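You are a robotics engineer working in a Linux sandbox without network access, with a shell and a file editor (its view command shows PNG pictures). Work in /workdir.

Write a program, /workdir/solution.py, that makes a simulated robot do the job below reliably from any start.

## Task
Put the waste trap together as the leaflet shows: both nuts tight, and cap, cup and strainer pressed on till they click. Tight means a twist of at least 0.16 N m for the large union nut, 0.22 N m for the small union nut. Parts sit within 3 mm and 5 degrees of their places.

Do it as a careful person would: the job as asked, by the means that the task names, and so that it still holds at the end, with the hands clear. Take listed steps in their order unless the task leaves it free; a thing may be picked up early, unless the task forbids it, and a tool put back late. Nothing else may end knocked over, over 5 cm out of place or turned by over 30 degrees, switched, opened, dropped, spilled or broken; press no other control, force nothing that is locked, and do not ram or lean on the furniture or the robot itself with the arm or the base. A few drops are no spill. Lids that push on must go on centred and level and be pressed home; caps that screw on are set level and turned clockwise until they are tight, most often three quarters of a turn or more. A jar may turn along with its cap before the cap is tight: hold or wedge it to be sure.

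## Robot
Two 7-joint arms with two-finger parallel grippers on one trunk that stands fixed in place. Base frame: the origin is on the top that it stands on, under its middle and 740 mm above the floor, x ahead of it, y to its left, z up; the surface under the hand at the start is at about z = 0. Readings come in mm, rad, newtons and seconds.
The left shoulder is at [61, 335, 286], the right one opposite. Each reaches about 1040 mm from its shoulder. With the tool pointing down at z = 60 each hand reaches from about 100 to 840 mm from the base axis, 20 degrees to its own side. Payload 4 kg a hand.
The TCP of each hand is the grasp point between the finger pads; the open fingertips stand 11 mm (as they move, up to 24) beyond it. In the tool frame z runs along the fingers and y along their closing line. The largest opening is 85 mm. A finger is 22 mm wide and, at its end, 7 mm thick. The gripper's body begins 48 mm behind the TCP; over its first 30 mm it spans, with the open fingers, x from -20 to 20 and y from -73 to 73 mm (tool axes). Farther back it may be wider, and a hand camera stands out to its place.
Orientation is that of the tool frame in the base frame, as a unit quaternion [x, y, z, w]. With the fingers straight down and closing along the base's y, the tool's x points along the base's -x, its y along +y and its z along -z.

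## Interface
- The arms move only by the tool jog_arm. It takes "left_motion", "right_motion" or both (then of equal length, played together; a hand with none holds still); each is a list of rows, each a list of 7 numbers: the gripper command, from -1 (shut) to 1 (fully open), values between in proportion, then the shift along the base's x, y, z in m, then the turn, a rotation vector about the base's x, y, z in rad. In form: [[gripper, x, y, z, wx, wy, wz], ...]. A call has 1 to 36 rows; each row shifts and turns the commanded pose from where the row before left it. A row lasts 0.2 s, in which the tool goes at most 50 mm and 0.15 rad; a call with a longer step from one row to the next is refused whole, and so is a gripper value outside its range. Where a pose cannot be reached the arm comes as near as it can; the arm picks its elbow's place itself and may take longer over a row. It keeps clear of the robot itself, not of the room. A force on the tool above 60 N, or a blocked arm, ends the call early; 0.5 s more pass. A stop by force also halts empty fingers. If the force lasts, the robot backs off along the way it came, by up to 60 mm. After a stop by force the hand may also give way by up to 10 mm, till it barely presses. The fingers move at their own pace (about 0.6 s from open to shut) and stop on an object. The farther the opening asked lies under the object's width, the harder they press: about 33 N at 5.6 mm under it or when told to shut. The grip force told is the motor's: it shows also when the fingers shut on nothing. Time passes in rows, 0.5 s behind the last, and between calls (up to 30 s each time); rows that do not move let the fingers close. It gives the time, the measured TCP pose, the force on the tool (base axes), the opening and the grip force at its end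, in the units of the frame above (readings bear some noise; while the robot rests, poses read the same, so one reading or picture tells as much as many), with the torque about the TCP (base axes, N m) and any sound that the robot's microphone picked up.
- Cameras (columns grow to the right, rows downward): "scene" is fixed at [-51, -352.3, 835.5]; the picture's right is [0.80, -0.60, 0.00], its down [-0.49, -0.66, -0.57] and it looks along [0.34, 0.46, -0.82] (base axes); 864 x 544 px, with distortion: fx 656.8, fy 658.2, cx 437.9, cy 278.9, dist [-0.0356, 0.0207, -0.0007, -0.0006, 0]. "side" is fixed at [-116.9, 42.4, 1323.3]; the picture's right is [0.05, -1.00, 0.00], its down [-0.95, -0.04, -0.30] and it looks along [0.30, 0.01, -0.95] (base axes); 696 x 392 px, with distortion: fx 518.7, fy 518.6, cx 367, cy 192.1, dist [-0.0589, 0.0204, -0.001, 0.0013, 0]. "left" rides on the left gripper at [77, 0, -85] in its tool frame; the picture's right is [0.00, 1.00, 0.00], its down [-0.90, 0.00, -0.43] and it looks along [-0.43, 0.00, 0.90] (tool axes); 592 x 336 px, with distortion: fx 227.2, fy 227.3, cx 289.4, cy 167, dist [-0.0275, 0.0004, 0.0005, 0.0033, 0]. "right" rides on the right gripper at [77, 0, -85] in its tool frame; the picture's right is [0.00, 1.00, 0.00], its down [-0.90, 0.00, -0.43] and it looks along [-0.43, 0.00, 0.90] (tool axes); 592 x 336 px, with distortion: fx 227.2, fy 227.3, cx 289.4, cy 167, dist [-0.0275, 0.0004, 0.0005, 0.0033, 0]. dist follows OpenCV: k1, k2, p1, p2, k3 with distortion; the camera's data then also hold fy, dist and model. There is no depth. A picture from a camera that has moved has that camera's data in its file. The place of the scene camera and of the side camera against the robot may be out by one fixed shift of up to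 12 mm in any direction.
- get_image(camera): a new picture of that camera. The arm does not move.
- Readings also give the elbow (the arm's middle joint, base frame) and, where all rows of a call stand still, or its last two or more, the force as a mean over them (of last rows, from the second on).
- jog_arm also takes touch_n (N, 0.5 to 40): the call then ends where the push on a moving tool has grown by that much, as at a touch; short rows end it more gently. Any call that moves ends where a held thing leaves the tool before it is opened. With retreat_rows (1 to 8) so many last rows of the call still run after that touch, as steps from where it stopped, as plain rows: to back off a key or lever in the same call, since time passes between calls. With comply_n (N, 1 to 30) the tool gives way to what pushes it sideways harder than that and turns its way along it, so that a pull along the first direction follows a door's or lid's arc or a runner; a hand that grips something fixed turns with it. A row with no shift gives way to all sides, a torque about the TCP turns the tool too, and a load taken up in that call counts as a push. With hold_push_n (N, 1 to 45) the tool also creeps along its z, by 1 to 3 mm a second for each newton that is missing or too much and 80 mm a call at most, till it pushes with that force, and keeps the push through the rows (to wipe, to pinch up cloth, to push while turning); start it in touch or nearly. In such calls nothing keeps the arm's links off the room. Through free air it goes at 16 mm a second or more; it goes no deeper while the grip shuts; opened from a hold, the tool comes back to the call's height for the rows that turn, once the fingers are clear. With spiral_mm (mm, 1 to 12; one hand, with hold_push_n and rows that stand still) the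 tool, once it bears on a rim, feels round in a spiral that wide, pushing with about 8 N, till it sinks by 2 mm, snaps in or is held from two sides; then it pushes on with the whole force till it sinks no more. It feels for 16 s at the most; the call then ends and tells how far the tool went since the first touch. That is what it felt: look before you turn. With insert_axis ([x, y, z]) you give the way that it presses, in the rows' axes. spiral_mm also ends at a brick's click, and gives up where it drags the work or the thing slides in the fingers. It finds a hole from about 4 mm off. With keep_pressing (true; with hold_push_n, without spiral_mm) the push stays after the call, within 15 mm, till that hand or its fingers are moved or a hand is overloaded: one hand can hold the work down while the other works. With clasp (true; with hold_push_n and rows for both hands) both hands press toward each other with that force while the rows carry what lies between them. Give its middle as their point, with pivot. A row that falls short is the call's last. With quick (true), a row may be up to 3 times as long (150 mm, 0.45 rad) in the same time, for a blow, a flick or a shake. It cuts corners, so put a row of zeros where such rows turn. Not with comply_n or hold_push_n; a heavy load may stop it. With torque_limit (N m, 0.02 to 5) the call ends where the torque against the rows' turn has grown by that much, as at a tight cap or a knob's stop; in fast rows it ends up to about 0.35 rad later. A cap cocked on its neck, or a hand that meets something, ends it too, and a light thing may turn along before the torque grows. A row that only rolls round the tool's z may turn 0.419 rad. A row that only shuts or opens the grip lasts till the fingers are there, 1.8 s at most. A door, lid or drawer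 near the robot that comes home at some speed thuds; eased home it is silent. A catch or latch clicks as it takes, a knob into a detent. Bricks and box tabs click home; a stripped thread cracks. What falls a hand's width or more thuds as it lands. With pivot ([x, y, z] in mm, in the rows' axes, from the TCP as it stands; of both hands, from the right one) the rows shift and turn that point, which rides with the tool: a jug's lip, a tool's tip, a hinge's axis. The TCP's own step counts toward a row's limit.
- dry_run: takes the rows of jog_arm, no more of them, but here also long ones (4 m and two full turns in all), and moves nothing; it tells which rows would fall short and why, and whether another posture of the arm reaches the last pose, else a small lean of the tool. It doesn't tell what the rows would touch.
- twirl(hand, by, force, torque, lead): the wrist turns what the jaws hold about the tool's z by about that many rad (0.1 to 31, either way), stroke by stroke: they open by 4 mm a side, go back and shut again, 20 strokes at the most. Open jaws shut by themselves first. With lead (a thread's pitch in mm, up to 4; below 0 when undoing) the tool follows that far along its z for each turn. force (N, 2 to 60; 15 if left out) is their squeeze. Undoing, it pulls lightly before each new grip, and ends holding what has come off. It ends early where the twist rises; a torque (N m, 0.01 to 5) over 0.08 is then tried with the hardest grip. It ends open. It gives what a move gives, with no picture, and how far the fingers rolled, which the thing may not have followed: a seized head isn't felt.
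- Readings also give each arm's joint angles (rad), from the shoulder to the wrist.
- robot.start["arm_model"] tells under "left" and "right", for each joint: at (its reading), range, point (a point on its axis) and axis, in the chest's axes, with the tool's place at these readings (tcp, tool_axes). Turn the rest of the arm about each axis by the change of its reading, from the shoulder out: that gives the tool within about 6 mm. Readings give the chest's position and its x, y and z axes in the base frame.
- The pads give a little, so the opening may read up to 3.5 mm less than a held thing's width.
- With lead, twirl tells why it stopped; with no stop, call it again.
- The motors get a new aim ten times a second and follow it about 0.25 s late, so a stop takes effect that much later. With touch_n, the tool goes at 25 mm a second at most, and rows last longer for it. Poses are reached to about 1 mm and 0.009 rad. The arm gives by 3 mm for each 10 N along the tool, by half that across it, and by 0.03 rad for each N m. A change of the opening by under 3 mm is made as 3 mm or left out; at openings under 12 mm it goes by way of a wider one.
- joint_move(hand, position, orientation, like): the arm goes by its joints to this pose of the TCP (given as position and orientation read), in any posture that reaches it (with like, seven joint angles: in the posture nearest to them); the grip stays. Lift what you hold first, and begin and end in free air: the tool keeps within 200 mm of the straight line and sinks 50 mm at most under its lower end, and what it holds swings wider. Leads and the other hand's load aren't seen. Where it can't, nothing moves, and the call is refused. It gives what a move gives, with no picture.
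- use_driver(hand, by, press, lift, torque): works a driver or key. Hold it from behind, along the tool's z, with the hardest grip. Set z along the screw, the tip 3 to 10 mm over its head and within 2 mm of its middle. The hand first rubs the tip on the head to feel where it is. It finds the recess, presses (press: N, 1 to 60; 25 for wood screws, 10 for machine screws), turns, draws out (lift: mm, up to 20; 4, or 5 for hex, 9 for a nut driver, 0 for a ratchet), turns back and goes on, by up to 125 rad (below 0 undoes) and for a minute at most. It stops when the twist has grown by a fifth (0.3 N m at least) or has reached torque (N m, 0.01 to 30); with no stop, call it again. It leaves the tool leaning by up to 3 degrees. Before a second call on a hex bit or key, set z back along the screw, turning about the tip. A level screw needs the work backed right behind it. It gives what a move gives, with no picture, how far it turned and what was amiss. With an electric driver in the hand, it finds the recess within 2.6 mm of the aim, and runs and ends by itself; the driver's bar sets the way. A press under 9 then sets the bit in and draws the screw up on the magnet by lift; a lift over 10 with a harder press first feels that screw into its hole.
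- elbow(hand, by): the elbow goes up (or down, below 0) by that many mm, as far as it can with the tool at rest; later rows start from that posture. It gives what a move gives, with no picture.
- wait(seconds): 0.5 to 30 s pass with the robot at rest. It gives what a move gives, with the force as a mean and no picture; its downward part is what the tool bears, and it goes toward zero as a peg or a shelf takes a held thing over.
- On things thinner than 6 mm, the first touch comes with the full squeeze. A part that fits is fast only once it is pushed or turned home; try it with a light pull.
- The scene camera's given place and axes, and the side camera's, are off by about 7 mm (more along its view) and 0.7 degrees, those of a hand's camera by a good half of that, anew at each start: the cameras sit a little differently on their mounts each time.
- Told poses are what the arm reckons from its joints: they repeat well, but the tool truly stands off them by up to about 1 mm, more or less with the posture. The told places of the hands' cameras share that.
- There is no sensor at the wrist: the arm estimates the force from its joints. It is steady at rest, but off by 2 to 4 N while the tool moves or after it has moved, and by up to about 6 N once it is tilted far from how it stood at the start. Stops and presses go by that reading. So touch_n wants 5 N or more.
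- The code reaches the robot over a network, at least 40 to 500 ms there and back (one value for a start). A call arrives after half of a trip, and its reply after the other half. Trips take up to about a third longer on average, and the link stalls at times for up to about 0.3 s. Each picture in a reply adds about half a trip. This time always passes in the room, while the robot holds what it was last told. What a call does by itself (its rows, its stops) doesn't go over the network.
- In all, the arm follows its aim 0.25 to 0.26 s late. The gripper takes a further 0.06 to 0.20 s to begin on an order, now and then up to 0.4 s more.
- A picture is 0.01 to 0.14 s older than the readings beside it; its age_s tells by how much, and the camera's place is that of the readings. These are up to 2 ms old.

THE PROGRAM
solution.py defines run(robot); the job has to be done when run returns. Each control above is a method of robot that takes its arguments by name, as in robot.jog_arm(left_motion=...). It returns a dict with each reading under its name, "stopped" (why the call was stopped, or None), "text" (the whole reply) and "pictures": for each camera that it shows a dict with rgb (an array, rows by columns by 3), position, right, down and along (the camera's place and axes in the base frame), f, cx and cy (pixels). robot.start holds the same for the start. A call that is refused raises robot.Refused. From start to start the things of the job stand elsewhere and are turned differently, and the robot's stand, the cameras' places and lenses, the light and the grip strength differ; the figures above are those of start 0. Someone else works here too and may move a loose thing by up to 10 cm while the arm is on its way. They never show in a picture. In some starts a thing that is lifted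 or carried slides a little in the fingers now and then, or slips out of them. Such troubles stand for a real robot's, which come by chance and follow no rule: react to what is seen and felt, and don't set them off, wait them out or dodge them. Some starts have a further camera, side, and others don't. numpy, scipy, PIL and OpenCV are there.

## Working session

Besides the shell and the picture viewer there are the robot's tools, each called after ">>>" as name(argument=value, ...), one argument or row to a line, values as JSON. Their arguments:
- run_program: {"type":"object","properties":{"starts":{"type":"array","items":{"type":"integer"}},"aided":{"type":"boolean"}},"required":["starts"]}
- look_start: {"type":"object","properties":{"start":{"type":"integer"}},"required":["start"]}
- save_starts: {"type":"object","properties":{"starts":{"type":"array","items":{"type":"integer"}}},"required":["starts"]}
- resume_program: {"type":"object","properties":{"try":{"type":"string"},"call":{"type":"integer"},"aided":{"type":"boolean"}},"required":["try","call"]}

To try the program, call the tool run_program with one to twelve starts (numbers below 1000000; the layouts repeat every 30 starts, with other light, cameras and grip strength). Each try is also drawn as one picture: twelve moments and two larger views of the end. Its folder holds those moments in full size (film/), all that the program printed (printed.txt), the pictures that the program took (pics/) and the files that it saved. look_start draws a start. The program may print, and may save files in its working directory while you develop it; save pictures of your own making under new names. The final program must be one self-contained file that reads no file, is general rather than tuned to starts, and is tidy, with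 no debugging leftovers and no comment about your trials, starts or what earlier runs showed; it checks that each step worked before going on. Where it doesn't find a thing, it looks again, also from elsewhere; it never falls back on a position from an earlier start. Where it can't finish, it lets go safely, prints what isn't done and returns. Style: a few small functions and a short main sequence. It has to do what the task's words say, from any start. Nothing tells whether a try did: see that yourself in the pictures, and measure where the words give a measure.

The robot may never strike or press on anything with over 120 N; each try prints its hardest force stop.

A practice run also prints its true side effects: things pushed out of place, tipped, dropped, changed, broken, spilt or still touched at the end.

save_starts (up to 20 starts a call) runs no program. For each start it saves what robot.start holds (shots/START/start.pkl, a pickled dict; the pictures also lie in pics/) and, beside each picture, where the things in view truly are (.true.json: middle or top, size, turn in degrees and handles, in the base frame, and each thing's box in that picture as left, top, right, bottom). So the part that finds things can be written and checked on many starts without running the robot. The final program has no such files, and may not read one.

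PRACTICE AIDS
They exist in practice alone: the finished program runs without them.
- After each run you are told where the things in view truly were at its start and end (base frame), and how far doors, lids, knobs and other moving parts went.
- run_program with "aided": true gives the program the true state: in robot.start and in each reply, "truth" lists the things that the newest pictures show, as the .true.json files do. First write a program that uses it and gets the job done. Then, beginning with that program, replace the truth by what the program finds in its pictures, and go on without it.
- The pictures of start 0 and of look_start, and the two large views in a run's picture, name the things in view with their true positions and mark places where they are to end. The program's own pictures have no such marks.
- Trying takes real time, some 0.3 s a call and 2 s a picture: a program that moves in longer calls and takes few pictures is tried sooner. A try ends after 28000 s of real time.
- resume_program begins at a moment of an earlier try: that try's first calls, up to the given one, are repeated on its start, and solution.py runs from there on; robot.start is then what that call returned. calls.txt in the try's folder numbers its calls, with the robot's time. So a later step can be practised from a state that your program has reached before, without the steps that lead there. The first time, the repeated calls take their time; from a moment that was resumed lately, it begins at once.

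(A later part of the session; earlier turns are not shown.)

```bash
cd /workdir; ls; wc -l src/*.py; cat src/a_geometry.py src/b_things.py
```

```text
__pycache__
batch.py
bench.py
col.py
dev.py
devtools.py
dims.py
e1.py
e2.py
ed.py
hooks.py
kin.py
lg
lgp
lib0.py
lib1.py
lib2.py
m1.py
m2.py
m3.py
meas.py
parts.pkl
pics
pl1.py
pl2.py
q.py
queue.txt
runs
scene.pkl
shots
show.py
sm
solution.py
src
st1.py
start0
t1.py
t10.py
t11.py
t12.py
t13.py
t2.py
t3.py
t4.py
t5.py
t6.py
t7.py
t8.py
t9.py
truth0.json
v
vw.py
wrapper.py
  218 src/a_geometry.py
  155 src/b_things.py
  332 src/c_vision.py
  175 src/d_arm.py
  185 src/e_scene.py
  150 src/f_plan.py
  318 src/g_job.py
 1533 total
"""Assembles the waste trap with two arms, guided by the hand cameras.

Lengths are in mm, angles in rad and forces in N, in the robot's base frame.
"""
from collections import namedtuple
from copy import copy
from functools import cached_property, lru_cache

import cv2
import numpy as np
from scipy import ndimage
from scipy.spatial.transform import Rotation, Slerp

X, Y, Z = np.eye(3)
DOWN = np.diag([-1.0, 1.0, -1.0])
HEADINGS = np.arange(0, 2 * np.pi, np.pi / 12)
CIRCLE = np.c_[np.cos(HEADINGS), np.sin(HEADINGS), 0 * HEADINGS]
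RANDOM = np.random.default_rng(0)


# ---------------------------------------------------------------- geometry

def turn(vector):
    return Rotation.from_rotvec(vector).as_matrix()


def norm(vectors):
    return np.sqrt(np.einsum('...i,...i', vectors, vectors))


def unit(vectors):
    return vectors / np.maximum(norm(vectors), 1e-9)[..., None]


def wrap(angle):
    return (angle + np.pi) % (2 * np.pi) - np.pi


def angle_between(a, b):
    return np.arctan2(norm(np.cross(a, b)), (a * b).sum(-1))


def swing(a, b):
    """The rotation vector that takes direction a to direction b the shortest way."""
    return unit(np.cross(a, b) + 1e-7 * X) * angle_between(a, b)[..., None]


def lattice(*axes):
    return np.stack(np.meshgrid(*axes, indexing='ij'), -1).reshape(-1, len(axes))


def lookup(image, column, row, border=cv2.BORDER_REPLICATE):
    """The image's values at any array of fractional pixel positions."""
    count, width = column.size, 1024
    maps = np.zeros((2, (count // width + 1) * width), np.float32)
    maps[0, :count], maps[1, :count] = column.ravel(), row.ravel()
    values = cv2.remap(image, *maps.reshape(2, -1, width), cv2.INTER_LINEAR, borderMode=border)
    return values.reshape(-1, *image.shape[2:])[:count].reshape(column.shape + image.shape[2:])


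class Round:
    """A solid of revolution about z, from its closed (radius, height) profile."""
    CELL, MARGIN = 0.25, 10

    def __init__(self, profile):
        self.profile = np.array(profile, float)
        self.profile[:, 1] -= self.profile[:, 1].max() / 2
        self.radius, self.half = self.profile.max(0)
        self.reach = np.hypot(self.radius, self.half)
        self.limit = np.array([self.radius, self.half]) + self.MARGIN
        heights = np.arange(-self.limit[1], self.limit[1] + 0.1, self.CELL)
        cells = lattice(heights, np.arange(0, self.limit[0] + 0.1, self.CELL))[:, ::-1]
        gap, inside = np.full(len(cells), 1e3), np.zeros(len(cells), bool)
        for a, b in zip(self.profile, np.roll(self.profile, -1, 0)):
            share = np.clip((cells - a) @ (b - a) / ((b - a) @ (b - a)), 0, 1)
            if a[0] or b[0]:
                gap = np.minimum(gap, norm(cells - a - share[:, None] * (b - a)))
            if a[1] != b[1]:
                crossing = a[0] + (cells[:, 1] - a[1]) * (b[0] - a[0]) / (b[1] - a[1])
                inside ^= ((a[1] > cells[:, 1]) != (b[1] > cells[:, 1])) & (crossing > cells[:, 0])
        self.table = np.where(inside, -gap, gap).reshape(len(heights), -1).astype(np.float32)

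    def distance(self, points):
        r, z = np.hypot(points[..., 0], points[..., 1]), points[..., 2]
        beyond = np.hypot(np.maximum(r - self.limit[0], 0), np.maximum(abs(z) - self.limit[1], 0))
        return lookup(self.table, r / self.CELL, (z + self.limit[1]) / self.CELL) + beyond

    def outline(self, eye):
        """Points and tangents of the rims and of the silhouette seen from the eye."""
        points, tangents = [], []
        range_, bearing = np.hypot(*eye[:2]), np.arctan2(eye[1], eye[0])
        for (r, z), (r2, z2) in zip(self.profile, np.roll(self.profile, -1, 0)):
            if r > 0:
                angles = np.linspace(0, 2 * np.pi, int(2 * r) + 6, endpoint=False)
                radial = np.c_[np.cos(angles), np.sin(angles), 0 * angles]
                points.append(r * radial + z * Z)
                tangents.append(radial[:, [1, 0, 2]] * [-1, 1, 0])
            cosine = (r + (r2 - r) * (eye[2] - z) / (z2 - z)) / range_ if abs(z2 - z) > 2.5 else 2
            for angle in (bearing + np.arccos(cosine) * np.array([-1, 1]) if abs(cosine) < 1 else ()):
                radial = np.array([np.cos(angle), np.sin(angle), 0])
                line, steps = line_points(r * radial + z * Z, r2 * radial + z2 * Z, 2.5)
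                points.append(line)
                tangents.append(steps)
        return np.vstack(points), np.vstack(tangents)


def line_points(a, b, spacing):
    count = max(1, int(norm(b - a) / spacing))
    return a + (np.arange(count)[:, None] + 0.5) / count * (b - a), np.tile(unit(b - a), (count, 1))


class Box:
    def __init__(self, *size):
        self.half = np.array(size) / 2
        self.reach = norm(self.half)
        self.corners = lattice([-1, 1], [-1, 1], [-1, 1]) * self.half

    def distance(self, points):
        excess = abs(points) - self.half
        return norm(np.maximum(excess, 0)) + np.minimum(np.maximum(np.maximum(excess[..., 0], excess[..., 1]), excess[..., 2]), 0)

    def outline(self, eye):
        lines = [line_points(self.corners[i], self.corners[i | bit], 6)
                 for i in range(8) for bit in (1, 2, 4) if not i & bit]
        return [np.vstack(column) for column in zip(*lines)]

    def surface(self):
        spacing = np.clip(self.half.min(), 6, 16)
        points = lattice(*[np.linspace(-half, half, int(2 * half / spacing) + 2) for half in self.half])
        return points[self.distance(points) > -0.01]


class Body:
    """Solids, each with its offset and rotation, placed together in the room."""

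    def __init__(self, solids, centre=(0, 0, 0), rotation=np.eye(3), seen=None):
        self.solids, self.centre, self.rotation = solids, np.array(centre, float), rotation
        self.seen = seen or len(solids)

    @property
    def axis(self):
        return self.rotation[:, 2]

    def at(self, centre, rotation):
        return Body(self.solids, centre, rotation, self.seen)

    def moved(self, shift, rotation_vector=(0, 0, 0)):
        return self.at(self.centre + shift, turn(rotation_vector) @ self.rotation)

    def carried(self, position, rotation):
        """The body in the room, if its place is given in a frame with that pose."""
        return self.at(position + rotation @ self.centre, rotation @ self.rotation)

    def seen_from(self, position, rotation):
        """The body in a frame with that pose."""
        return self.at((self.centre - position) @ rotation, rotation.T @ self.rotation)

    def point(self, local):
        return self.centre + np.asarray(local, float) @ self.rotation.T

    def placed(self):
        return [(shape, self.point(offset), self.rotation @ axes) for shape, offset, axes in self.solids]

    def distance(self, points):
        return np.min([shape.distance((points - centre) @ axes) for shape, centre, axes in self.placed()], 0)

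    def outline(self, eye):
        """The outline of the solids whose edges are worth matching in a picture."""
        pieces = [(*shape.outline((eye - centre) @ axes), centre, axes)
                  for shape, centre, axes in self.placed()[:self.seen]]
        return (np.vstack([points @ axes.T + centre for points, _, centre, axes in pieces]),
                np.vstack([tangents @ axes.T for _, tangents, _, axes in pieces]))


def solid(shape, offset=(0, 0, 0), rotation_vector=(0, 0, 0)):
    return shape, np.array(offset, float), turn(rotation_vector)


def rod(radius, length):
    return Round([(0, 0), (radius, 0), (radius, length), (0, length)])


def tube(inner, outer, length):
    return Round([(inner, 0), (outer, 0), (outer, length), (inner, length)])


def hidden(eye, points, bodies):
    """Which points the bodies hide from the eye."""
    rays, lengths = unit(eye - points), norm(eye - points)
    result = np.zeros(len(points), bool)
    for shape, centre, axes in (each for body in bodies for each in body.placed()):
        middle = ((centre - points) * rays).sum(1)
        chord = shape.reach ** 2 - norm(centre - points) ** 2 + middle ** 2
        half = np.sqrt(np.maximum(chord, 0))
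        near, far = np.maximum(middle - half, 0), np.minimum(middle + half, lengths)
        i = np.flatnonzero((far > near) & ~result)
        if len(i):
            steps = near[i, None] + (far - near)[i, None] * np.linspace(0, 1, 48) ** 1.5
            samples = ((points[i] - centre) @ axes)[:, None] + steps[..., None] * (rays[i] @ axes)[:, None]
            result[i] = shape.distance(samples).min(1) < -0.2
    return result


def gaps(points, bodies):
    """For each solid of the bodies, how near the points come to it; only roughly where that is far."""
    def gap(shape, centre, axes):
        rough = shape.distance((points[::23] - centre) @ axes).min()
        return rough if rough > 60 else shape.distance((points - centre) @ axes).min()

    return np.array([gap(*each) for body in bodies for each in body.placed()])


def template_of(body, outer, low, high, margin, count):
    """Points inside the body and in a shell round its outer form, with weights that compare the two."""
    points = RANDOM.uniform(low, high, (40000, 3))
    gap = outer.distance(points)
    inside, shell = points[body.distance(points) < -0.3][:count], points[(gap > margin) & (gap < 2 * margin)][:count]
    return np.vstack([inside, shell]), np.r_[np.full(len(inside), 1 / len(inside)), np.full(len(shell), -1 / len(shell))]


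# ---------------------------------------------------------------- the things of the job

LEVELS = np.array([0, 8, 16])  # the table, the board, and the trap's plate or the gasket's pedestal
LEAN = np.radians(63)
FURNITURE = Body([solid(Box(2000, 3000, 100), (0, 0, -50)), solid(Box(220, 110, 900), (-20, 0, 450)),
                  solid(Box(120, 120, 360), (60, 335, 180)), solid(Box(120, 120, 360), (60, -335, 180))])
BOARD = Body([solid(Box(260, 560, 8), (0, 0, 4)), solid(rod(27, 8), (-40, 235, 12)),
              solid(rod(11, 16), (70, 160, 16)), solid(tube(11, 14, 12), (70, -160, 14))], seen=1)
LEAFLET = Body([solid(Box(297, 420, 4), (69, 0, 133), -LEAN * Y),
                solid(Box(180, 420, 8), (96, 0, 0))], seen=1)
TRAP = Body([
    solid(tube(16.3, 21, 25), (0, 0, 100.5)),
    solid(tube(10.7, 15.7, 25), (100, 0, 100.5)),
    solid(rod(16.1, 36), (0, 44, 71), np.pi / 2 * X),
    solid(Box(200, 120, 8), (45, 0, 12)),
    solid(Round([(0, 0), (32, 0), (32, 68), (25.8, 74), (20, 72), (0, 72)]), (0, 0, 52)),
    solid(rod(12.5, 84), (70, 0, 60), np.pi / 2 * Y),
    solid(rod(15, 34), (100, 0, 71))], seen=5)


def fingertip(opening):
    """How far the fingertips stand beyond the TCP."""
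    return np.sqrt(57.15 ** 2 - (opening / 2 - 5.3) ** 2) - 32.4


def gripper(opening):
    """The solids of the hand in its tool frame: two pads, the links behind them and the body."""
    def link(a, b, width, thickness):
        (y, z), (dy, dz) = np.add(a, b) / 2, np.subtract(b, a)
        return [solid(Box(width, thickness, np.hypot(dy, dz)), (0, side * y, z), -side * np.arctan2(dy, dz) * X)
                for side in (1, -1)]

    face, tip = opening / 2, fingertip(opening)
    knuckle = np.array([face + 7.5, tip - 44.5])
    crank = np.arctan2(knuckle[1] + 77.5, knuckle[0] - 13.2) - 0.99
    driver = (30.6 + 31.7 * np.cos(crank), -83.5 + 31.7 * np.sin(crank))
    return (link((face + 3.6, tip - 37.5), (face + 3.6, tip), 22, 7.2)
            + link((face + 11, tip - 46), (face + 9, tip - 18), 24, 12)
            + link((13.2, -77.5), knuckle + unit(knuckle - [13.2, -77.5]) * 5, 39, 12)
            + link(knuckle, knuckle + [22, -8], 28, 14)
            + link(driver, knuckle + [18, -6.5], 28, 12)
            + link((30.6, -83.5), driver, 28, 14)
            + [solid(Box(44, 60, 40), (0, 0, -83)), solid(Box(90, 84, 100), (-10, 0, -133))])


CAMERA = np.array([77, 0, -85])
CAMERA_AND_WRIST = [solid(Box(36, 28, 31), (80, 0, -104)), solid(Box(60, 94, 30), (55, 0, -153)),
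                    solid(Box(96, 96, 180), (0, 0, -270))]


@lru_cache
def hand_points(opening):
    """Points all over the hand, in its tool frame."""
    return np.vstack([shape.surface() @ axes.T + offset for shape, offset, axes in gripper(opening) + CAMERA_AND_WRIST])


Grip = namedtuple('Grip', 'height span width beyond wall pitches')


def across(height, width, beyond):
    """A grip across the part at a height above its lower end, with the fingertips that far beyond."""
    return Grip(height, width, width, beyond, 0, np.radians(range(-150, 151, 15)))


def by_wall(height, width, radius, pitches=(0,)):
    """A grip on a ring's wall, which leaves it round. A pitched finger puts only its corner into a narrow bore."""
    return Grip(height, width, width, 0, radius, np.radians(pitches))


def squashing(span, width):
    """A grip across a ring, which gives from its span to that width."""
    return Grip(2, span, width, 0, 0, np.radians(range(-45, 46, 15)))


class Part:
    """A round part.

    seat: where its centre ends, along the trap and above the table.
    grip: how it is held to be put on.
    spare: a grip that serves only to turn it over or to bring it to a better spot.
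    push: the opening at which the fingertips bear on it, and the height at which they do.
    travel: how far it goes from where it is set on to its seat.
    twist: the torque at which it is tight, in N m.
    """

    def __init__(self, name, profile, seat, grip, spare=None, push=None, travel=0, twist=0, colour='neutral'):
        self.name, self.colour, self.grip, self.spare = name, colour, grip, spare
        self.push, self.travel, self.twist = push, travel, twist
        self.seat = np.array([seat[0], 0, seat[1]])
        self.shape = Round(profile)
        self.model = Body([solid(self.shape)])
        outer = cv2.convexHull(np.float32(profile + [(0, z) for _, z in profile]))[:, 0]
        extent = np.full(3, self.shape.reach + 8)
        self.template = template_of(self.model, Round(outer), -extent, extent, 4, 80)
        self.inside = self.template[0][self.template[1] > 0]
        self.looks = np.array([self.look(slant) for slant in np.linspace(0.02, np.pi - 0.02, 25)], np.float32)
        self.reversible = len(profile) == 4

    def look(self, slant):
        """Points and tangents of the outline that shows from that angle to the axis."""
        eye = 250 * np.array([np.sin(slant), 0, np.cos(slant)])
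        points, tangents = self.model.outline(eye)
        length = np.cumsum(norm(np.cross(tangents, unit(eye))) * ~hidden(eye, points, [self.model]))
        chosen = np.searchsorted(length, (np.arange(60) + 0.5) / 60 * length[-1])
        return np.vstack([points[chosen], points[chosen] + 0.5 * tangents[chosen]])

    def at(self, centre, axis=Z):
        return self.model.at(centre, turn(swing(Z, axis)))

    def ways(self, axis):
        """The ways round in which it can lie along a line."""
        return [axis] if self.reversible else [axis, -axis]

    def depth(self, axes):
        """How far the lowest point lies under the centre."""
        upright = np.asarray(axes)[..., 2:]
        radii, heights = self.shape.profile.T
        return (radii * np.sqrt(np.maximum(1 - upright ** 2, 0)) - heights * upright).max(-1)

    def settled(self, body):
        """The measured pose, set exactly on end where the part stands level on a known surface."""
        axis = -body.axis if self.reversible and body.axis[2] < 0 else body.axis
        misses = LEVELS + self.shape.half - body.centre[2]
        if abs(axis[2]) > 0.993 and abs(misses).min() < 3:
            return self.at(body.centre + misses[abs(misses).argmin()] * Z, np.sign(axis[2]) * Z)
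        return self.at(body.centre, axis)


HOSE = Part('hose tail', [(6, 0), (10.5, 0), (10.5, 56), (9, 57), (9, 78), (6, 78)],
            (100, 127), across(45, 21, 14), push=(0, 78))
PIPE = Part('tail pipe', [(14, 0), (16, 0), (16, 85), (14, 85)],
            (0, 130.5), across(50, 32, 14), push=(23, 85))
RED = Part('small sealing ring', [(11, 0), (15, 0), (15, 9), (11, 9)],
           (100, 117.5), by_wall(4, 5, 12.5, (37, 45)), squashing(30, 14.5), push=(23, 9), travel=53, colour='red')
BLUE = Part('large sealing ring', [(16.5, 0), (20.5, 0), (20.5, 9), (16.5, 9)],
            (0, 117.5), by_wall(4, 8.2, 16.4), squashing(41, 19.5), push=(34, 9), travel=60, colour='blue')
LARGE_NUT = Part('large union nut', [(21.5, 0), (25.7, 0), (25.7, 27), (16.7, 27), (16.7, 23), (21.5, 23)],
                 (0, 113), across(19, 52.8, 9), across(8, 52.8, 9), travel=5.5, twist=0.16)
SMALL_NUT = Part('small union nut', [(16, 0), (20.3, 0), (20.3, 27), (11.2, 27), (11.2, 23), (16, 23)],
                 (100, 112.5), across(19, 41.6, 9), across(8, 41.6, 9), travel=6, twist=0.22)
CAP = Part('blanking cap', [(9.4, 0), (13, 0), (13, 18), (0, 18), (0, 15), (9.4, 15)],
           (100, 160), across(12, 26, 6), across(5, 26, 6), push=(0, 18), travel=1)
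CUP = Part('waste cup', [(16.3, 0), (19.6, 0), (19.6, 18), (29, 28), (29, 45), (22, 45), (22, 48), (20, 48), (20, 28),
                         (14, 22), (14, 18), (16.3, 18)],
           (0, 179), across(38, 58, 7), across(8, 39.2, 6), push=(47, 45), travel=1.4)
GASKET = Part('sink gasket', [(22.5, 0), (29, 0), (29, 5), (22.5, 5)],
              (0, 202.5), by_wall(2, 9, 24.3), travel=3)
STRAINER = Part('sink strainer', [(17, 0), (18.5, 0), (18.5, 16), (30, 16), (30, 18), (4, 18), (4, 22), (7.4, 22), (7.4, 38),
                                  (0, 38), (0, 16), (17, 16)],
                (0, 209), across(29, 14.8, 9), across(3, 37, 6), push=(0, 38), travel=1)
PARTS = HOSE, PIPE, RED, BLUE, LARGE_NUT, SMALL_NUT, CAP, CUP, GASKET, STRAINER
NUTS, RINGS, CLICKING = (LARGE_NUT, SMALL_NUT), (RED, BLUE, GASKET), (CAP, CUP, STRAINER)
SEALED = {RED: HOSE, BLUE: PIPE}  # the tube that each sealing ring goes over
```

```bash
cd /workdir; cat src/g_job.py
```

```text
# ---------------------------------------------------------------- the steps

TRIES = 10


def pick_up(scene, part):
    scene.use(plan_grasp(scene, part).arm)
    views = scene.look_round(scene.loose[part].centre, 2 if scene.loose[part].axis[2] > 0.7 else 4, 70, part)
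    scene.confirm(part, views, doubt=True)
    (_, arm, grip, position, rotation, opening), planned = plan_grasp(scene, part), scene.loose[part]
    held = planned.seen_from(position, rotation)
    scene.use(arm)
    arm.travel(position - APPROACH * rotation[:, 2], rotation, scene.obstacles(), opening)
    scene.confirm(part, views + [arm.look()])
    position = position + scene.loose[part].centre - planned.centre
    arm.settle(position - APPROACH * rotation[:, 2], rotation)
    arm.shift(position - arm.position, step=5, touch_n=7)
    if norm(position - arm.position) > 3:
        raise Mishap('the fingers met something on their way')
    if part is GASKET:
        arm.shift(-6 * Z, step=1.2, touch_n=6)
    arm.grip(0)
    if abs(arm.opening - grip.width) > min(4, grip.width / 2):
        raise Mishap('the fingers did not close on it')
    del scene.loose[part]
    arm.held, arm.hold = held.moved((position - arm.position)[2] * rotation[2]), grip
    arm.shift(25 * Z, step=10)


def let_go(arm):
    opening = arm.hold.span + SLACK if arm.held else arm.opening + SLACK * (arm.squeeze > 5)
    arm.held = None
    arm.grip(opening)
    arm.shift(-30 * arm.rotation[:, 2])


def set_down(scene, part):
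    arm = scene.arm
    position, rotation, body = plan_parking(scene, part)
    arm.travel(position + 30 * Z, rotation, scene.obstacles())
    arm.shift(position - 8 * Z - arm.position, step=4, touch_n=5)
    scene.loose[part] = body
    let_go(arm)


def measure_load(arm, part, view):
    """Measures how the part lies in the fingers, which keep it from rolling unless they hold it by its wall."""
    twists = np.kron(np.eye(2), arm.rotation.T)[:5]
    spread = [0.8, 0.8, 0.6, 0.06, 0.06] if part in RINGS else [2, 0.8, 2, 1e-4, 0.06]
    if part is RED:  # half hidden by a finger, whose edges mislead
        view, twists, spread = view.reddened(), np.eye(6)[:5], [2, 2, 0.6, 0.04, 0.04]
    near, near_quality = refine([view], arm.load(), twists, spread, search=False)
    body, quality = refine([view], arm.load(), twists, spread)
    if max(quality, near_quality) < 0.22:
        raise Mishap('it does not lie in the fingers as it should')
    body = body if quality > near_quality + 0.04 else near
    arm.held = body.seen_from(arm.position, arm.rotation)


def line_up(scene, part, rotation):
    """Brings the held part upright over its seat, by views that show both."""
    arm = scene.arm

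    def hover():
        return scene.seat(part).centre + hover_height(scene, part) * Z - rotation @ arm.held.centre

    for _ in range(4):
        expected = hover()
        arm.travel(plan_sighting(scene, part, expected, rotation), rotation, scene.obstacles())
        view = arm.look()
        measure_load(arm, part, view)
        scene.track_trap([view], [arm.load()])
        if part in SEALED:
            scene.track_rim(view, SEALED[part], [arm.load()])
        tilt = swing(arm.load().axis, Z)
        rotation = turn(tilt * (norm(tilt) > 0.035)) @ arm.rotation
        if norm((hover() - expected)[:2]) < 5 and norm(tilt) < 0.1:
            return arm.settle(hover(), rotation)
    raise Mishap('it does not line up with its seat')


def lower(scene, part):
    """Lowers the held part to where it rests. Where it is held up, it is nudged and then feels round for the way."""
    arm = scene.arm

    def held_up(step, force):
        rest = part.seat[2] + part.travel
        arm.shift((rest - 3 - arm.load().centre[2]) * Z, step=step, touch_n=force)
        return arm.load().centre[2] > rest + 5

    if held_up(5, 6) and held_up(2, 8):
        arm.jog([0 * Z] * 2, [0 * Z] * 2, hold_push_n=10, spiral_mm=4, insert_axis=[0, 0, -1])
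        if held_up(5, 6):
            raise Mishap('it does not go on')
        scene.trap = scene.trap.moved((arm.load().centre - scene.seat(part).centre) * [1, 1, 0])


def hook_on(scene, part):
    """Slips a ring over its tube like a button through its hole: one side first, which then guides the rest on."""
    arm, bore = scene.arm, part.shape.profile[0, 0]
    centre, pull = scene.seat(part).centre + part.travel * Z, -1 if part is RED else -1.7

    def pose(side, beyond, above, tilt):
        """The tool's pose that dips the ring toward a side, with the edge of its bore there that far from the rim."""
        lip, tilted = bore * side - part.shape.half * Z, turn(tilt * np.cross(Z, side))
        rotation = turn(swing(arm.load().axis, tilted @ Z)) @ arm.rotation
        return centre + lip + beyond * side + above * Z - tilted @ lip - rotation @ arm.held.centre, rotation

    sides = unit(np.outer([1, -1], arm.rotation[:, 0] * [1, 1, 0]))
    side = sides[arm.strain(*map(np.array, zip(*[pose(side, 0, 0, 0.34) for side in sides]))).argmin()]
    for stage in (2.5, 6, 0.34), (2.5, -4, 0.34), (pull, -4, 0.34), (pull, -4, 0.08):
        position, rotation = pose(side, *stage)
        arm.shift(position - arm.position, turns_between(arm.rotation, rotation), step=2)
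    position, rotation = pose(side, pull, -9, 0.03)
    arm.shift(position - arm.position, turns_between(arm.rotation, rotation), step=2, touch_n=5)


def put_on(scene, part):
    """Takes the held part to the trap, or sets it down for a better grasp. Tells whether it is on the trap."""
    arm = scene.arm
    cost, _, rotation = plan_placing(scene, arm, part, arm.held)
    if cost == np.inf or arm.hold is not part.grip:
        set_down(scene, part)
        return False
    line_up(scene, part, rotation)
    arm.sounds.clear()
    (hook_on if part in SEALED else lower)(scene, part)
    scene.loose[part] = arm.load()
    let_go(arm)
    return True


def reach_down(scene, part, opening, tips, clear=False):
    """Brings the upright hand down the part's axis until the fingertips are at that height or, unless the way has to be clear, touch.

    Returns the pose that it came from.
    """
    arm = scene.arm
    goal = np.r_[scene.seat(part).centre[:2], tips + fingertip(opening)]
    rise = max(scene.top(), scene.loose[part].centre[2] + part.shape.reach) + 12 - tips
    cost, position, rotation = best_pose(arm, np.tile(goal, (len(HEADINGS), 1)), upright_tool(HEADINGS), opening,
                                         [FURNITURE, *scene.clutter(part)], rise)
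    if cost == np.inf:
        raise Mishap('the hand cannot get over it')
    arm.travel(position + rise * Z, rotation, scene.obstacles(), opening)
    arm.settle(position + rise * Z, rotation)
    arm.shift(-rise * Z, step=5, touch_n=6)
    if clear and arm.position[2] > goal[2] + 4:
        raise Mishap('the fingers met something on their way')
    return position + rise * Z, rotation


def press(scene, part):
    """Pushes the part home with the fingertips. Tells whether it has clicked, if it is to.

    A ring that is jammed askew on its tube's rim is first tamped flush with it.
    """
    arm, bottom = scene.arm, part.seat[2] - part.shape.half
    jammed = part in SEALED and scene.offset(part)[1] > part.travel - 12
    for opening, height in [(part.push[0] - 10, part.travel)] * int(jammed) + [part.push]:
        above = reach_down(scene, part, opening, bottom + height - 1)
        arm.jog([0 * Z] * 10, [0 * Z] * 10, hold_push_n=34 if part in CLICKING else 8)
        if part in SEALED:
            arm.grip(2 * part.shape.radius + SLACK)
        arm.settle(*above, tolerance=2)
    return part not in CLICKING or any('snap' in sound or 'click' in sound for sound in arm.sounds)


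def proof_twist(arm, torque):
    """Twists what is between the fingers clockwise. Returns the torque that it bore, as the change on letting go."""
    opening = arm.opening
    arm.grip(0)
    arm.jog([0 * Z] * 20, [-0.006 * Z] * 20, torque_limit=torque)
    loaded = arm.moment[2]
    arm.grip(opening)
    return abs(loaded - arm.moment[2])


def screw(scene, part):
    """Turns the nut clockwise. Tells whether it has come tight."""
    arm, grip, torque = scene.arm, part.grip, part.twist + 0.13
    bottom = scene.loose[part].centre[2] - part.shape.half
    above, _ = reach_down(scene, part, grip.width + SLACK, bottom + grip.height - grip.beyond + 1, clear=True)
    tight = any('torque asked' in arm.call('twirl', hand=arm.side, by=15, force=15, torque=torque, lead=2.5)['text']
                for _ in range(2))
    if tight:
        proof_twist(arm, torque)
    arm.shift(above - arm.position)
    return tight


def square_up(scene, part):
    """Centres the gasket, so that it drops over the cup's lip, by nipping it and the equally wide cup both ways."""
    arm, width = scene.arm, 2 * part.shape.radius
    above, _ = reach_down(scene, part, width + SLACK, part.seat[2] - 10, clear=True)
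    for last in False, True:
        arm.grip(width - 2)
        arm.grip(width + SLACK)
        if not last:
            arm.shift(0 * Z, np.sign(arm.sign * arm.joints[6] + 1e-6) * np.pi / 2 * Z)
    arm.shift(above - arm.position)
    return True


def engaged(scene, part):
    """Whether the part is so far onto its place that pushing or turning takes it home."""
    beside, above, tilt = scene.offset(part)
    if part in SEALED:
        return beside < 5 and above < part.travel + 3 and tilt < 0.6
    return beside < 4 and above < 9 and tilt < 0.12


def seated(scene, part):
    beside, above, tilt = scene.offset(part)
    return np.hypot(beside, above - 0.5) < 2.8 and tilt < 0.085


def advance(scene, part, afresh):
    """Takes a part as far toward its seat as it goes in one try. Tubes and sealing rings mostly drop home by themselves."""
    if afresh:
        pick_up(scene, part)
        if not put_on(scene, part):
            return
    drive_home = screw if part in NUTS else square_up if part is GASKET else press
    fast = afresh and part in (*SEALED, *SEALED.values()) or drive_home(scene, part)
    scene.inspect(part)
    if part not in scene.loose:
        raise Mishap('it does not show on the trap', scene.seat(part).centre)
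    if fast and seated(scene, part):
        scene.finish(part)


def in_the_way(scene, part):
    """A loose part that has to be set aside before this one can be taken, or None."""
    if not best_grasp(scene, part, scene.loose[part]):
        for other, body in sorted(scene.loose.items(), key=lambda each: norm(each[1].centre - scene.loose[part].centre))[1:]:
            if norm(body.centre - scene.loose[part].centre) < 120 and best_grasp(scene, other, body):
                return other
    return None


def recover(scene, part, mishap):
    """Frees the hand and looks for the part afresh: on the trap, where things went wrong, and all over the table."""
    arm = scene.arm
    if arm.held:
        arm.shift(max(0, scene.seat(part).centre[2] + hover_height(scene, part) - arm.load().centre[2]) * Z)
        set_down(scene, part)
        return
    let_go(arm)
    if abs(arm.joints[2]) > 0.8:
        arm.shift(max(0, scene.top() + 140 - arm.position[2]) * Z)
        arm.unfold(arm.position, arm.rotation)
    place = scene.loose.pop(part).centre if part in scene.loose else mishap.place
    if place is None or norm((place - scene.seat(part).centre)[:2]) < 45:
        scene.inspect(part)
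    if place is not None and part not in scene.loose:
        scene.search(place)
    if part not in scene.loose:
        scene.survey(RANDOM.uniform([-40, -40, 0], [0, 80, 60]))


def install(scene, part):
    """Tries until the part is home. One that a further push has not moved on is taken off and put on anew."""
    mishap, handled, afresh = None, part, True
    for _ in range(TRIES):
        try:
            if mishap:
                recover(scene, handled, mishap)
            mishap, handled = None, part
            if part not in scene.loose:
                raise Mishap('it is nowhere to be seen')
            afresh = not engaged(scene, part) or not (afresh or part in NUTS)
            handled = afresh and in_the_way(scene, part) or part
            if handled is part:
                advance(scene, part, afresh)
            else:
                pick_up(scene, handled)
                set_down(scene, handled)
        except Mishap as trouble:
            mishap = trouble
            print(f'{handled.name}: {mishap}')
        if part in scene.done:
            return True
    return False


def prepare(scene):
    """Unfolds the arms and finds the things. Tells whether that has worked."""
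    for attempt in range(4):
        try:
            for arm in scene.arms:
                arm.unfold(*arm.parking())
            scene.survey(RANDOM.uniform([-40, -40, 0], [0, 80, 60]) * (attempt > 0))
            return True
        except Mishap as mishap:
            print(f'first look: {mishap}')
    return False


def withdraw(scene):
    """Lowers what is still held until it rests, lets it go, and takes the hand away."""
    arm = scene.arm
    try:
        if arm and arm.held:
            arm.shift(-arm.load().centre[2] * Z, step=5, touch_n=6)
            let_go(arm)
        scene.use(None)
    except Mishap as mishap:
        print(f'the hand is not parked: {mishap}')


def run(robot):
    scene = Scene(robot)
    finished = prepare(scene) and all(install(scene, part) for part in PARTS)
    withdraw(scene)
    print('The trap is assembled.' if finished else 'Not done: ' + ', '.join(part.name for part in PARTS if part not in scene.done))
```

```bash
cd /workdir; cat src/d_arm.py src/e_scene.py
```

```text
# ---------------------------------------------------------------- moving

class Mishap(Exception):
    """A step went wrong in a way that a fresh look and another try may mend."""

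    def __init__(self, what, place=None):
        super().__init__(what)
        self.place = place


def turns_between(first, second):
    return Rotation.from_matrix(second @ np.swapaxes(first, -1, -2)).as_rotvec()


def upright_tool(headings):
    return turn(np.multiply.outer(headings, Z)) @ DOWN


class Arm:
    """One arm. A posture is its bearing, lean, elbow bend and three wrist angles, with the elbow straight up."""
    UPPER, FORE, HAND = 420.8, 314.4, 309.4
    LOW, HIGH = np.array([[-2.4, -1.0, 0.25, -2.3, 0.3, -2.6], [2.4, 1.9, 2.5, 2.3, 1.95, 2.6]])
    FLIP = np.diag([-1.0, -1.0, 1.0])

    def __init__(self, robot, side, sign):
        self.robot, self.side, self.sign = robot, side, sign
        self.shoulder = np.array([60, 335 * sign, 286])
        self.mount = np.zeros(6)  # how the camera sits off its told place and axes
        self.held, self.hold = None, None  # the held body, in the tool frame, and the grip on it
        self.sounds = []
        self.note(robot.start)
        self.asked = self.opening

    def note(self, reply):
        self.position, self.moment, self.joints = (
            np.array(reply[f'{self.side}_{key}'], float) for key in ('position', 'moment', 'joint angles'))
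        self.rotation = Rotation.from_quat(reply[f'{self.side}_orientation']).as_matrix()
        self.opening, self.squeeze = reply[f'{self.side}_opening'], reply[f'{self.side}_gripper_force']
        if reply.get('heard'):
            self.sounds.append(str(reply['heard']))
        return reply

    def call(self, control, **arguments):
        try:
            return self.note(getattr(self.robot, control)(**arguments))
        except self.robot.Refused as refusal:
            raise Mishap(f'the robot refused: {refusal}') from refusal

    def load(self):
        """The held body in the room."""
        return self.held.carried(self.position, self.rotation)

    def points(self, opening):
        """Points all over the hand and what it holds, in the tool frame."""
        if self.held:
            return np.vstack([hand_points(round(self.opening)), self.held.outline(CAMERA)[0]])
        return hand_points(round(opening))

    def parking(self):
        return np.array([330, 610 * self.sign, 310.0]), upright_tool(self.sign * 2.2)

    def postures(self, positions, rotations):
        wrists = positions - self.HAND * rotations[..., 2] - self.shoulder
        cosines = (norm(wrists) ** 2 - self.UPPER ** 2 - self.FORE ** 2) / (2 * self.UPPER * self.FORE)
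        bends = np.clip(np.arccos(np.clip(cosines, -1, 1)), self.LOW[2] - 0.02, self.HIGH[2] + 0.02)
        bearings = np.arctan2(wrists[:, 1], wrists[:, 0])
        leans = angle_between(wrists, Z) - np.arctan2(self.FORE * np.sin(bends), self.UPPER + self.FORE * np.cos(bends))
        forearms = Rotation.from_euler('ZY', np.c_[bearings, leans + bends])
        return np.c_[bearings, leans, bends, (forearms.inv() * Rotation.from_matrix(rotations @ self.FLIP)).as_euler('ZYZ')]

    def poses(self, postures):
        uppers = Rotation.from_euler('ZY', postures[:, :2])
        forearms = uppers * Rotation.from_rotvec(postures[:, 2:3] * Y)
        rotations = (forearms * Rotation.from_euler('ZYZ', postures[:, 3:])).as_matrix() @ self.FLIP
        return self.shoulder + uppers.apply(self.UPPER * Z) + forearms.apply(self.FORE * Z) + self.HAND * rotations[..., 2], rotations

    def strain(self, positions, rotations):
        """A cost for each pose that grows near the joints' limits and is infinite beyond them."""
        postures = self.postures(positions, rotations)
        room = np.minimum(postures - self.LOW, self.HIGH - postures)
        return np.where(room.min(1) > 0, 0.6 * np.exp(-abs(room) / 0.25).sum(1), np.inf)

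    def effort(self, positions, rotations):
        """About how many seconds it takes to get to each pose."""
        changes = self.postures(positions, rotations) - self.postures(self.position[None], self.rotation[None])
        return abs(changes[:, 5]) / 0.7 + norm(positions - self.position) / 200

    def jog(self, shifts, turns, **options):
        """Plays the rows and tells whether a touch ended them."""
        rows = np.c_[np.full(len(shifts), np.clip(self.asked / 42.5 - 1, -1, 1)), np.divide(shifts, 1000), turns].tolist()
        for first in range(0, len(rows), 36):
            stopped = self.call('jog_arm', **{f'{self.side}_motion': rows[first:first + 36]}, **options)['stopped']
            if stopped and 'left the tool' in stopped and self.held:
                self.held = None
                raise Mishap('it slipped out of the fingers', self.position)
            if stopped and 'left the tool' not in stopped and not options:
                raise Mishap(f'the {self.side} arm was stopped: {stopped}')
            if stopped:
                return True
        return False

    def shift(self, shift, turning=(0, 0, 0), step=20, **options):
        count = int(max(norm(shift) / step, norm(turning) / 0.12)) + 1
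        return self.jog([np.divide(shift, count)] * count, [np.divide(turning, count)] * count, **options)

    def settle(self, position, rotation, tolerance=1):
        """Goes straight to a pose nearby and makes good what it falls short by."""
        for _ in range(4):
            shift, turning = position - self.position, turns_between(self.rotation, rotation)
            if norm(shift * [1, 1, 0.4]) > tolerance or norm(turning) > 0.012:
                self.shift(shift * (1 if norm(shift) > 2 else 0.7), turning)
        self.expect(position, 3)

    def expect(self, position, tolerance):
        if norm((position - self.position) * [1, 1, 0.4]) > tolerance:
            raise Mishap(f'the {self.side} arm fell short of its goal')

    def grip(self, opening):
        self.asked = opening
        self.shift(0 * Z)

    def route(self, position, rotation, height, bulge):
        """Poses that go straight up to a height, across by the joints and bulging away from the trunk, and straight down."""
        def riser(foot, turned):
            return self.postures(np.linspace(foot, [*foot[:2], height], 12), np.tile(turned, (12, 1, 1)))

        up, down = riser(self.position, self.rotation), riser(position, rotation)[::-1]
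        up[:, 5] = self.sign * self.joints[6] + wrap(up[:, 5] - self.sign * self.joints[6])
        positions, rotations = self.poses(np.vstack([up, np.linspace(up[-1], down[0], 30), down]))
        positions[12:-12, 0] += bulge * np.sqrt(np.linspace(0, 2, 30) * np.linspace(2, 0, 30))
        return positions, rotations

    def travel(self, position, rotation, bodies, opening=None):
        """Goes to a pose over the bodies, as low as clears them well."""
        self.asked = self.asked if opening is None else opening
        points, best, most = self.points(max(self.opening, self.asked)), None, 0
        for bulge, lift in lattice([0, 50, 100], np.arange(0, 330, 30)):
            positions, rotations = self.route(position, rotation, max(self.position[2], position[2]) + lift, bulge)
            room = min(gaps(p + points @ r.T, bodies).min() for p, r in zip(positions[13:-13], rotations[13:-13]))
            if room > most + 2:
                best, most = (np.vstack([self.position, positions]), np.vstack([[self.rotation], rotations])), room
            if most > 18:
                break
        if best is None:
            raise Mishap(f'the {self.side} arm finds no clear way')
        self.follow(*best)
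        self.expect(position, 25)

    def follow(self, positions, rotations):
        """Follows closely spaced poses, easing in and out."""
        efforts = np.maximum(norm(np.diff(positions, axis=0)) / 40, norm(turns_between(rotations[:-1], rotations[1:])) / 0.14)
        times = np.r_[0, np.cumsum(efforts + 1e-6)]
        paces = np.r_[0, 0.4, np.ones(int(times[-1])), 0.6, 0.2]
        moments = np.minimum(np.cumsum(paces) / paces.sum(), 1) * times[-1]
        places = np.transpose([np.interp(moments, times, column) for column in positions.T])
        turned = Slerp(times, Rotation.from_matrix(rotations))(moments).as_matrix()
        self.jog(np.diff(places, axis=0), turns_between(turned[:-1], turned[1:]))

    def unfold(self, position, rotation):
        """Goes by the joints into the posture with the elbow straight up."""
        angles = self.postures(position[None], rotation[None])[0] * [-self.sign, 1, 1, self.sign, 1, self.sign]
        self.call('joint_move', hand=self.side, position=position.tolist(), like=np.insert(angles, 2, 0).tolist(),
                  orientation=Rotation.from_matrix(rotation).as_quat().tolist())

    def park(self, bodies):
        """Goes out of the other arm's way and puts the elbow up again if it has swung aside."""
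        self.travel(*self.parking(), bodies, 85)
        if abs(self.joints[2]) > 0.4:
            self.unfold(*self.parking())

    def look(self):
        picture = self.robot.get_image(camera=self.side)['pictures'][self.side]
        return View(picture, self.mount, Body(gripper(self.opening), self.position, self.rotation))


# ---------------------------------------------------------------- knowing where things are

SWEEP = [(307, 60, 0), (327, 338, 0.6), (350, 57, 1.6), (424, 113, 3.0), (408, 284, 3.5), (350, 303, 4.7)]
TABLE = np.array([[110, -500, -8], [610, 540, 104]])


def cheapest(costs, surcharge):
    """The index and total of the cheapest choice. The surcharge is dear to work out, so it is asked only while it can matter."""
    best, least, floor = None, np.inf, 4
    for i in np.argsort(costs):
        if costs[i] + 0.7 * floor >= least:
            break
        extra = surcharge(i)
        floor = min(floor, extra)
        if costs[i] + extra < least:
            best, least = i, costs[i] + extra
    return best, least


class Scene:
    """The arms, and where the things were last seen. The trap's body grows by each part that is done."""

    def __init__(self, robot):
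        self.arms = [Arm(robot, 'left', 1), Arm(robot, 'right', -1)]
        self.arm, self.trap, self.props, self.loose, self.done = None, None, [], {}, []

    def seat(self, part):
        return part.at(self.trap.point(part.seat))

    def top(self):
        return max([113] + [part.seat[2] + part.shape.half for part in self.done])

    def things(self, but=None):
        return [self.trap] * bool(self.trap) + self.clutter(but)

    def clutter(self, but=None):
        return self.props + [body for part, body in self.loose.items() if part is not but]

    def obstacles(self, but=None):
        return [FURNITURE, *self.things(but)]

    def use(self, arm):
        """Parks the arm that was at work, unless it is this one."""
        if self.arm not in (arm, None):
            self.arm.park(self.obstacles())
        self.arm = arm

    def look_round(self, place, count, distance=80, subject=None):
        """Views of a place from well different sides."""
        arm, views = self.arm, []
        headings, pitches, asides, backs = lattice(HEADINGS[::2], [0, -0.5, 0.6], [-35, 0, 60], distance + np.array([0, 40, 100, 160])).T
        rotations = upright_tool(headings) @ turn(pitches[:, None] * Y)
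        positions = place - asides[:, None] * rotations[..., 0] - backs[:, None] * rotations[..., 2]
        eyes = positions + rotations @ CAMERA
        costs = norm(eyes - place) / 60 + arm.strain(positions, rotations) + 6 * abs(pitches)
        probes = place + 20 * CIRCLE + 6 * Z

        @lru_cache(None)
        def drawback(i):
            if gaps(positions[i] + arm.points(85) @ rotations[i].T, self.obstacles()).min() < 20:
                return np.inf
            return 5 * hidden(eyes[i], probes, self.things(subject)).mean()

        for _ in range(count):
            best, _ = cheapest(costs + 0.15 * arm.effort(positions, rotations), drawback)
            if best is None:
                raise Mishap('there is no room to look')
            arm.travel(positions[best], rotations[best], self.obstacles(), None if arm.held else 85)
            views.append(arm.look())
            costs = costs + 5 * np.exp(-angle_between(eyes - place, eyes[best] - place) / 0.45)
        return views

    def sweep(self, arm, shift):
        """Views of an arm's half of the table."""
        self.use(arm)
        for x, y, heading in SWEEP:
            position = np.array([x, arm.sign * y, max(210, self.top() + 60)]) + shift * [1, arm.sign, 1]
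            arm.travel(position, upright_tool(arm.sign * heading), self.obstacles(), 85)
            yield arm.look()

    def calibrate(self, views):
        """Finds the trap and, from how it looks from all sides, how the working arm's camera sits."""
        self.trap = find_standing(views, self.trap or TRAP, 'neutral', (14, 74, 106))
        close = [view for x in (0, 100) for view in self.look_round(self.trap.point((x, 0, self.top())), 2, 45)]
        own = [view for view in views + close if view.mount is self.arm.mount]
        for _ in range(2):
            self.trap, quality = refine(own, self.trap, STANDING, [4, 4, 0.04, 3, 3, 7, 0.01, 0.01, 0.01], self.clutter(), self.arm.mount)
        if quality < 0.35:
            self.arm.mount[:] = 0
            raise Mishap('the trap does not show clearly')

    def survey(self, shift=0 * Z):
        """Looks over the whole table with both arms."""
        views, self.loose = [], {}
        for arm in sorted(self.arms, key=lambda each: each is not self.arm):
            views += self.sweep(arm, shift)
            if not arm.mount.any():
                self.calibrate(views)
        self.track_trap(views)
        board = refine(views, find_standing(views, BOARD, 'green', (7,)), STANDING, [4, 4, 0.02], [self.trap])[0]
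        leaflet = refine(views, find_standing(views, LEAFLET, 'neutral', (2,)), STANDING, [6, 8, 0.02], [self.trap])[0]
        self.props = [board if board.rotation[0, 0] > 0 else board.moved(0, np.pi * Z), leaflet]
        self.update(views, *TABLE)

    def search(self, place):
        """Looks afresh at what lies round a place."""
        views = self.look_round(np.r_[place[:2], 20], 6, 170)
        self.track_trap(views)
        self.update(views, *np.clip(np.r_[place[:2], 0] + np.outer([-170, 170], [1, 1, 1]), *TABLE))

    def update(self, views, low, high):
        found = find_parts(views, [part for part in PARTS if part not in self.done], low, high,
                           [self.trap, self.props[1]], [self.trap, *self.props])
        self.loose.update(found)

    def fit_trap(self, views, trap, others):
        """The best fit of the trap, from where it is taken to be or, if that fits poorly, from places round about."""
        fits = [refine(views, trap, STANDING, [3, 3, 0.04], others)]
        if fits[0][1] < 0.36:
            for x, yaw in lattice([0, 100], [-0.2, -0.1, 0.1, 0.2]):
                start = trap.moved(trap.rotation @ (X - turn(yaw * Z) @ X) * x, yaw * Z)
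                fits.append(refine(views, start, STANDING, [6, 6, 0.04], others))
            fits.append(refine(views, max(fits, key=lambda fit: fit[1])[0], STANDING, [3, 3, 0.04], others))
        return max(fits, key=lambda fit: fit[1])

    def track_trap(self, views, others=()):
        """Follows the trap's small shifts, and looks for it again if it isn't where it was."""
        trap, quality = self.fit_trap(views, self.trap, [*others, *self.clutter()])
        if quality < 0.28:
            views = self.look_round(self.trap.point((45, 0, 60)), 5, self.top() + 30)
            trap, quality = self.fit_trap(views, find_standing(views, self.trap, 'neutral', (14, 74, 106)), [])
        if quality < 0.28:
            raise Mishap('the trap does not show clearly')
        self.trap = trap

    def track_rim(self, view, tube, others):
        """Takes the trap to stand under the rim of a tube, which can lean in its socket."""
        seat, rim = self.seat(tube), tube.shape.half * Z
        body, quality = refine([view], seat, np.c_[np.cross([X, Y], rim), [X, Y]], [0.025, 0.025],
                               [TRAP.at(self.trap.centre, self.trap.rotation), *others])
        if quality > 0.4:
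            self.trap = self.trap.moved((body.point(rim) - seat.point(rim)) * [1, 1, 0])

    def confirm(self, part, views, doubt=False):
        """Measures a loose part again in close views, the last of which has to show it by itself."""
        others, known = self.things(part), self.loose[part]
        body, quality = refine_part(views, part, known, others, (3, 3, 2, 0.08, 0.08))
        if doubt:
            level = body.centre[2] - part.depth(body.axis)[()]
            fits = poses_near(part, body.centre, level + np.array([-3, 0, 3]), views, others)
            fits += [refine_part(views, part, part.at(body.centre, axis), others) for axis in part.ways(body.axis)[1:]]
            body, _ = max([(body, quality + 0.04), *fits], key=lambda fit: fit[1])
        if agreement(views[-1:], body, others) < 0.25 or not doubt and body.axis @ known.axis < 0.9:
            raise Mishap('it does not lie as it was seen')
        self.loose[part] = part.settled(body)

    def inspect(self, part):
        """Looks for the part on the trap, and notes where it is. A fit that sinks into the trap has only found the trap's edges."""
        views = self.look_round(self.seat(part).centre, 3, 60, part)
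        self.loose.pop(part, None)
        self.track_trap(views, [self.seat(part)])
        seat = self.seat(part)

        def worth(fit):
            return fit[1] * (fit[0].centre[2] > part.seat[2] - 3)

        fit = refine_part(views, part, seat, self.things(), (1.5, 1.5, 3, 0.06, 0.06))
        if worth(fit) < 0.4:
            levels = np.arange(part.seat[2] - part.shape.half, self.top() + 4, 3)
            fit = max([(fit[0], fit[1] + 0.04), *poses_near(part, seat.centre, levels, views, self.things())], key=worth)
        if worth(fit) > 0.35:
            self.loose[part] = part.settled(fit[0])

    def offset(self, part):
        """How far a part is beside its seat, above it, and tilted."""
        body = self.loose[part]
        shift = body.centre - self.seat(part).centre
        return norm(shift[:2]), shift[2], angle_between(body.axis, Z)

    def finish(self, part):
        del self.loose[part]
        self.done.append(part)
        self.trap = Body([solid(part.shape, part.seat), *self.trap.solids], self.trap.centre, self.trap.rotation, self.trap.seen + 1)
```

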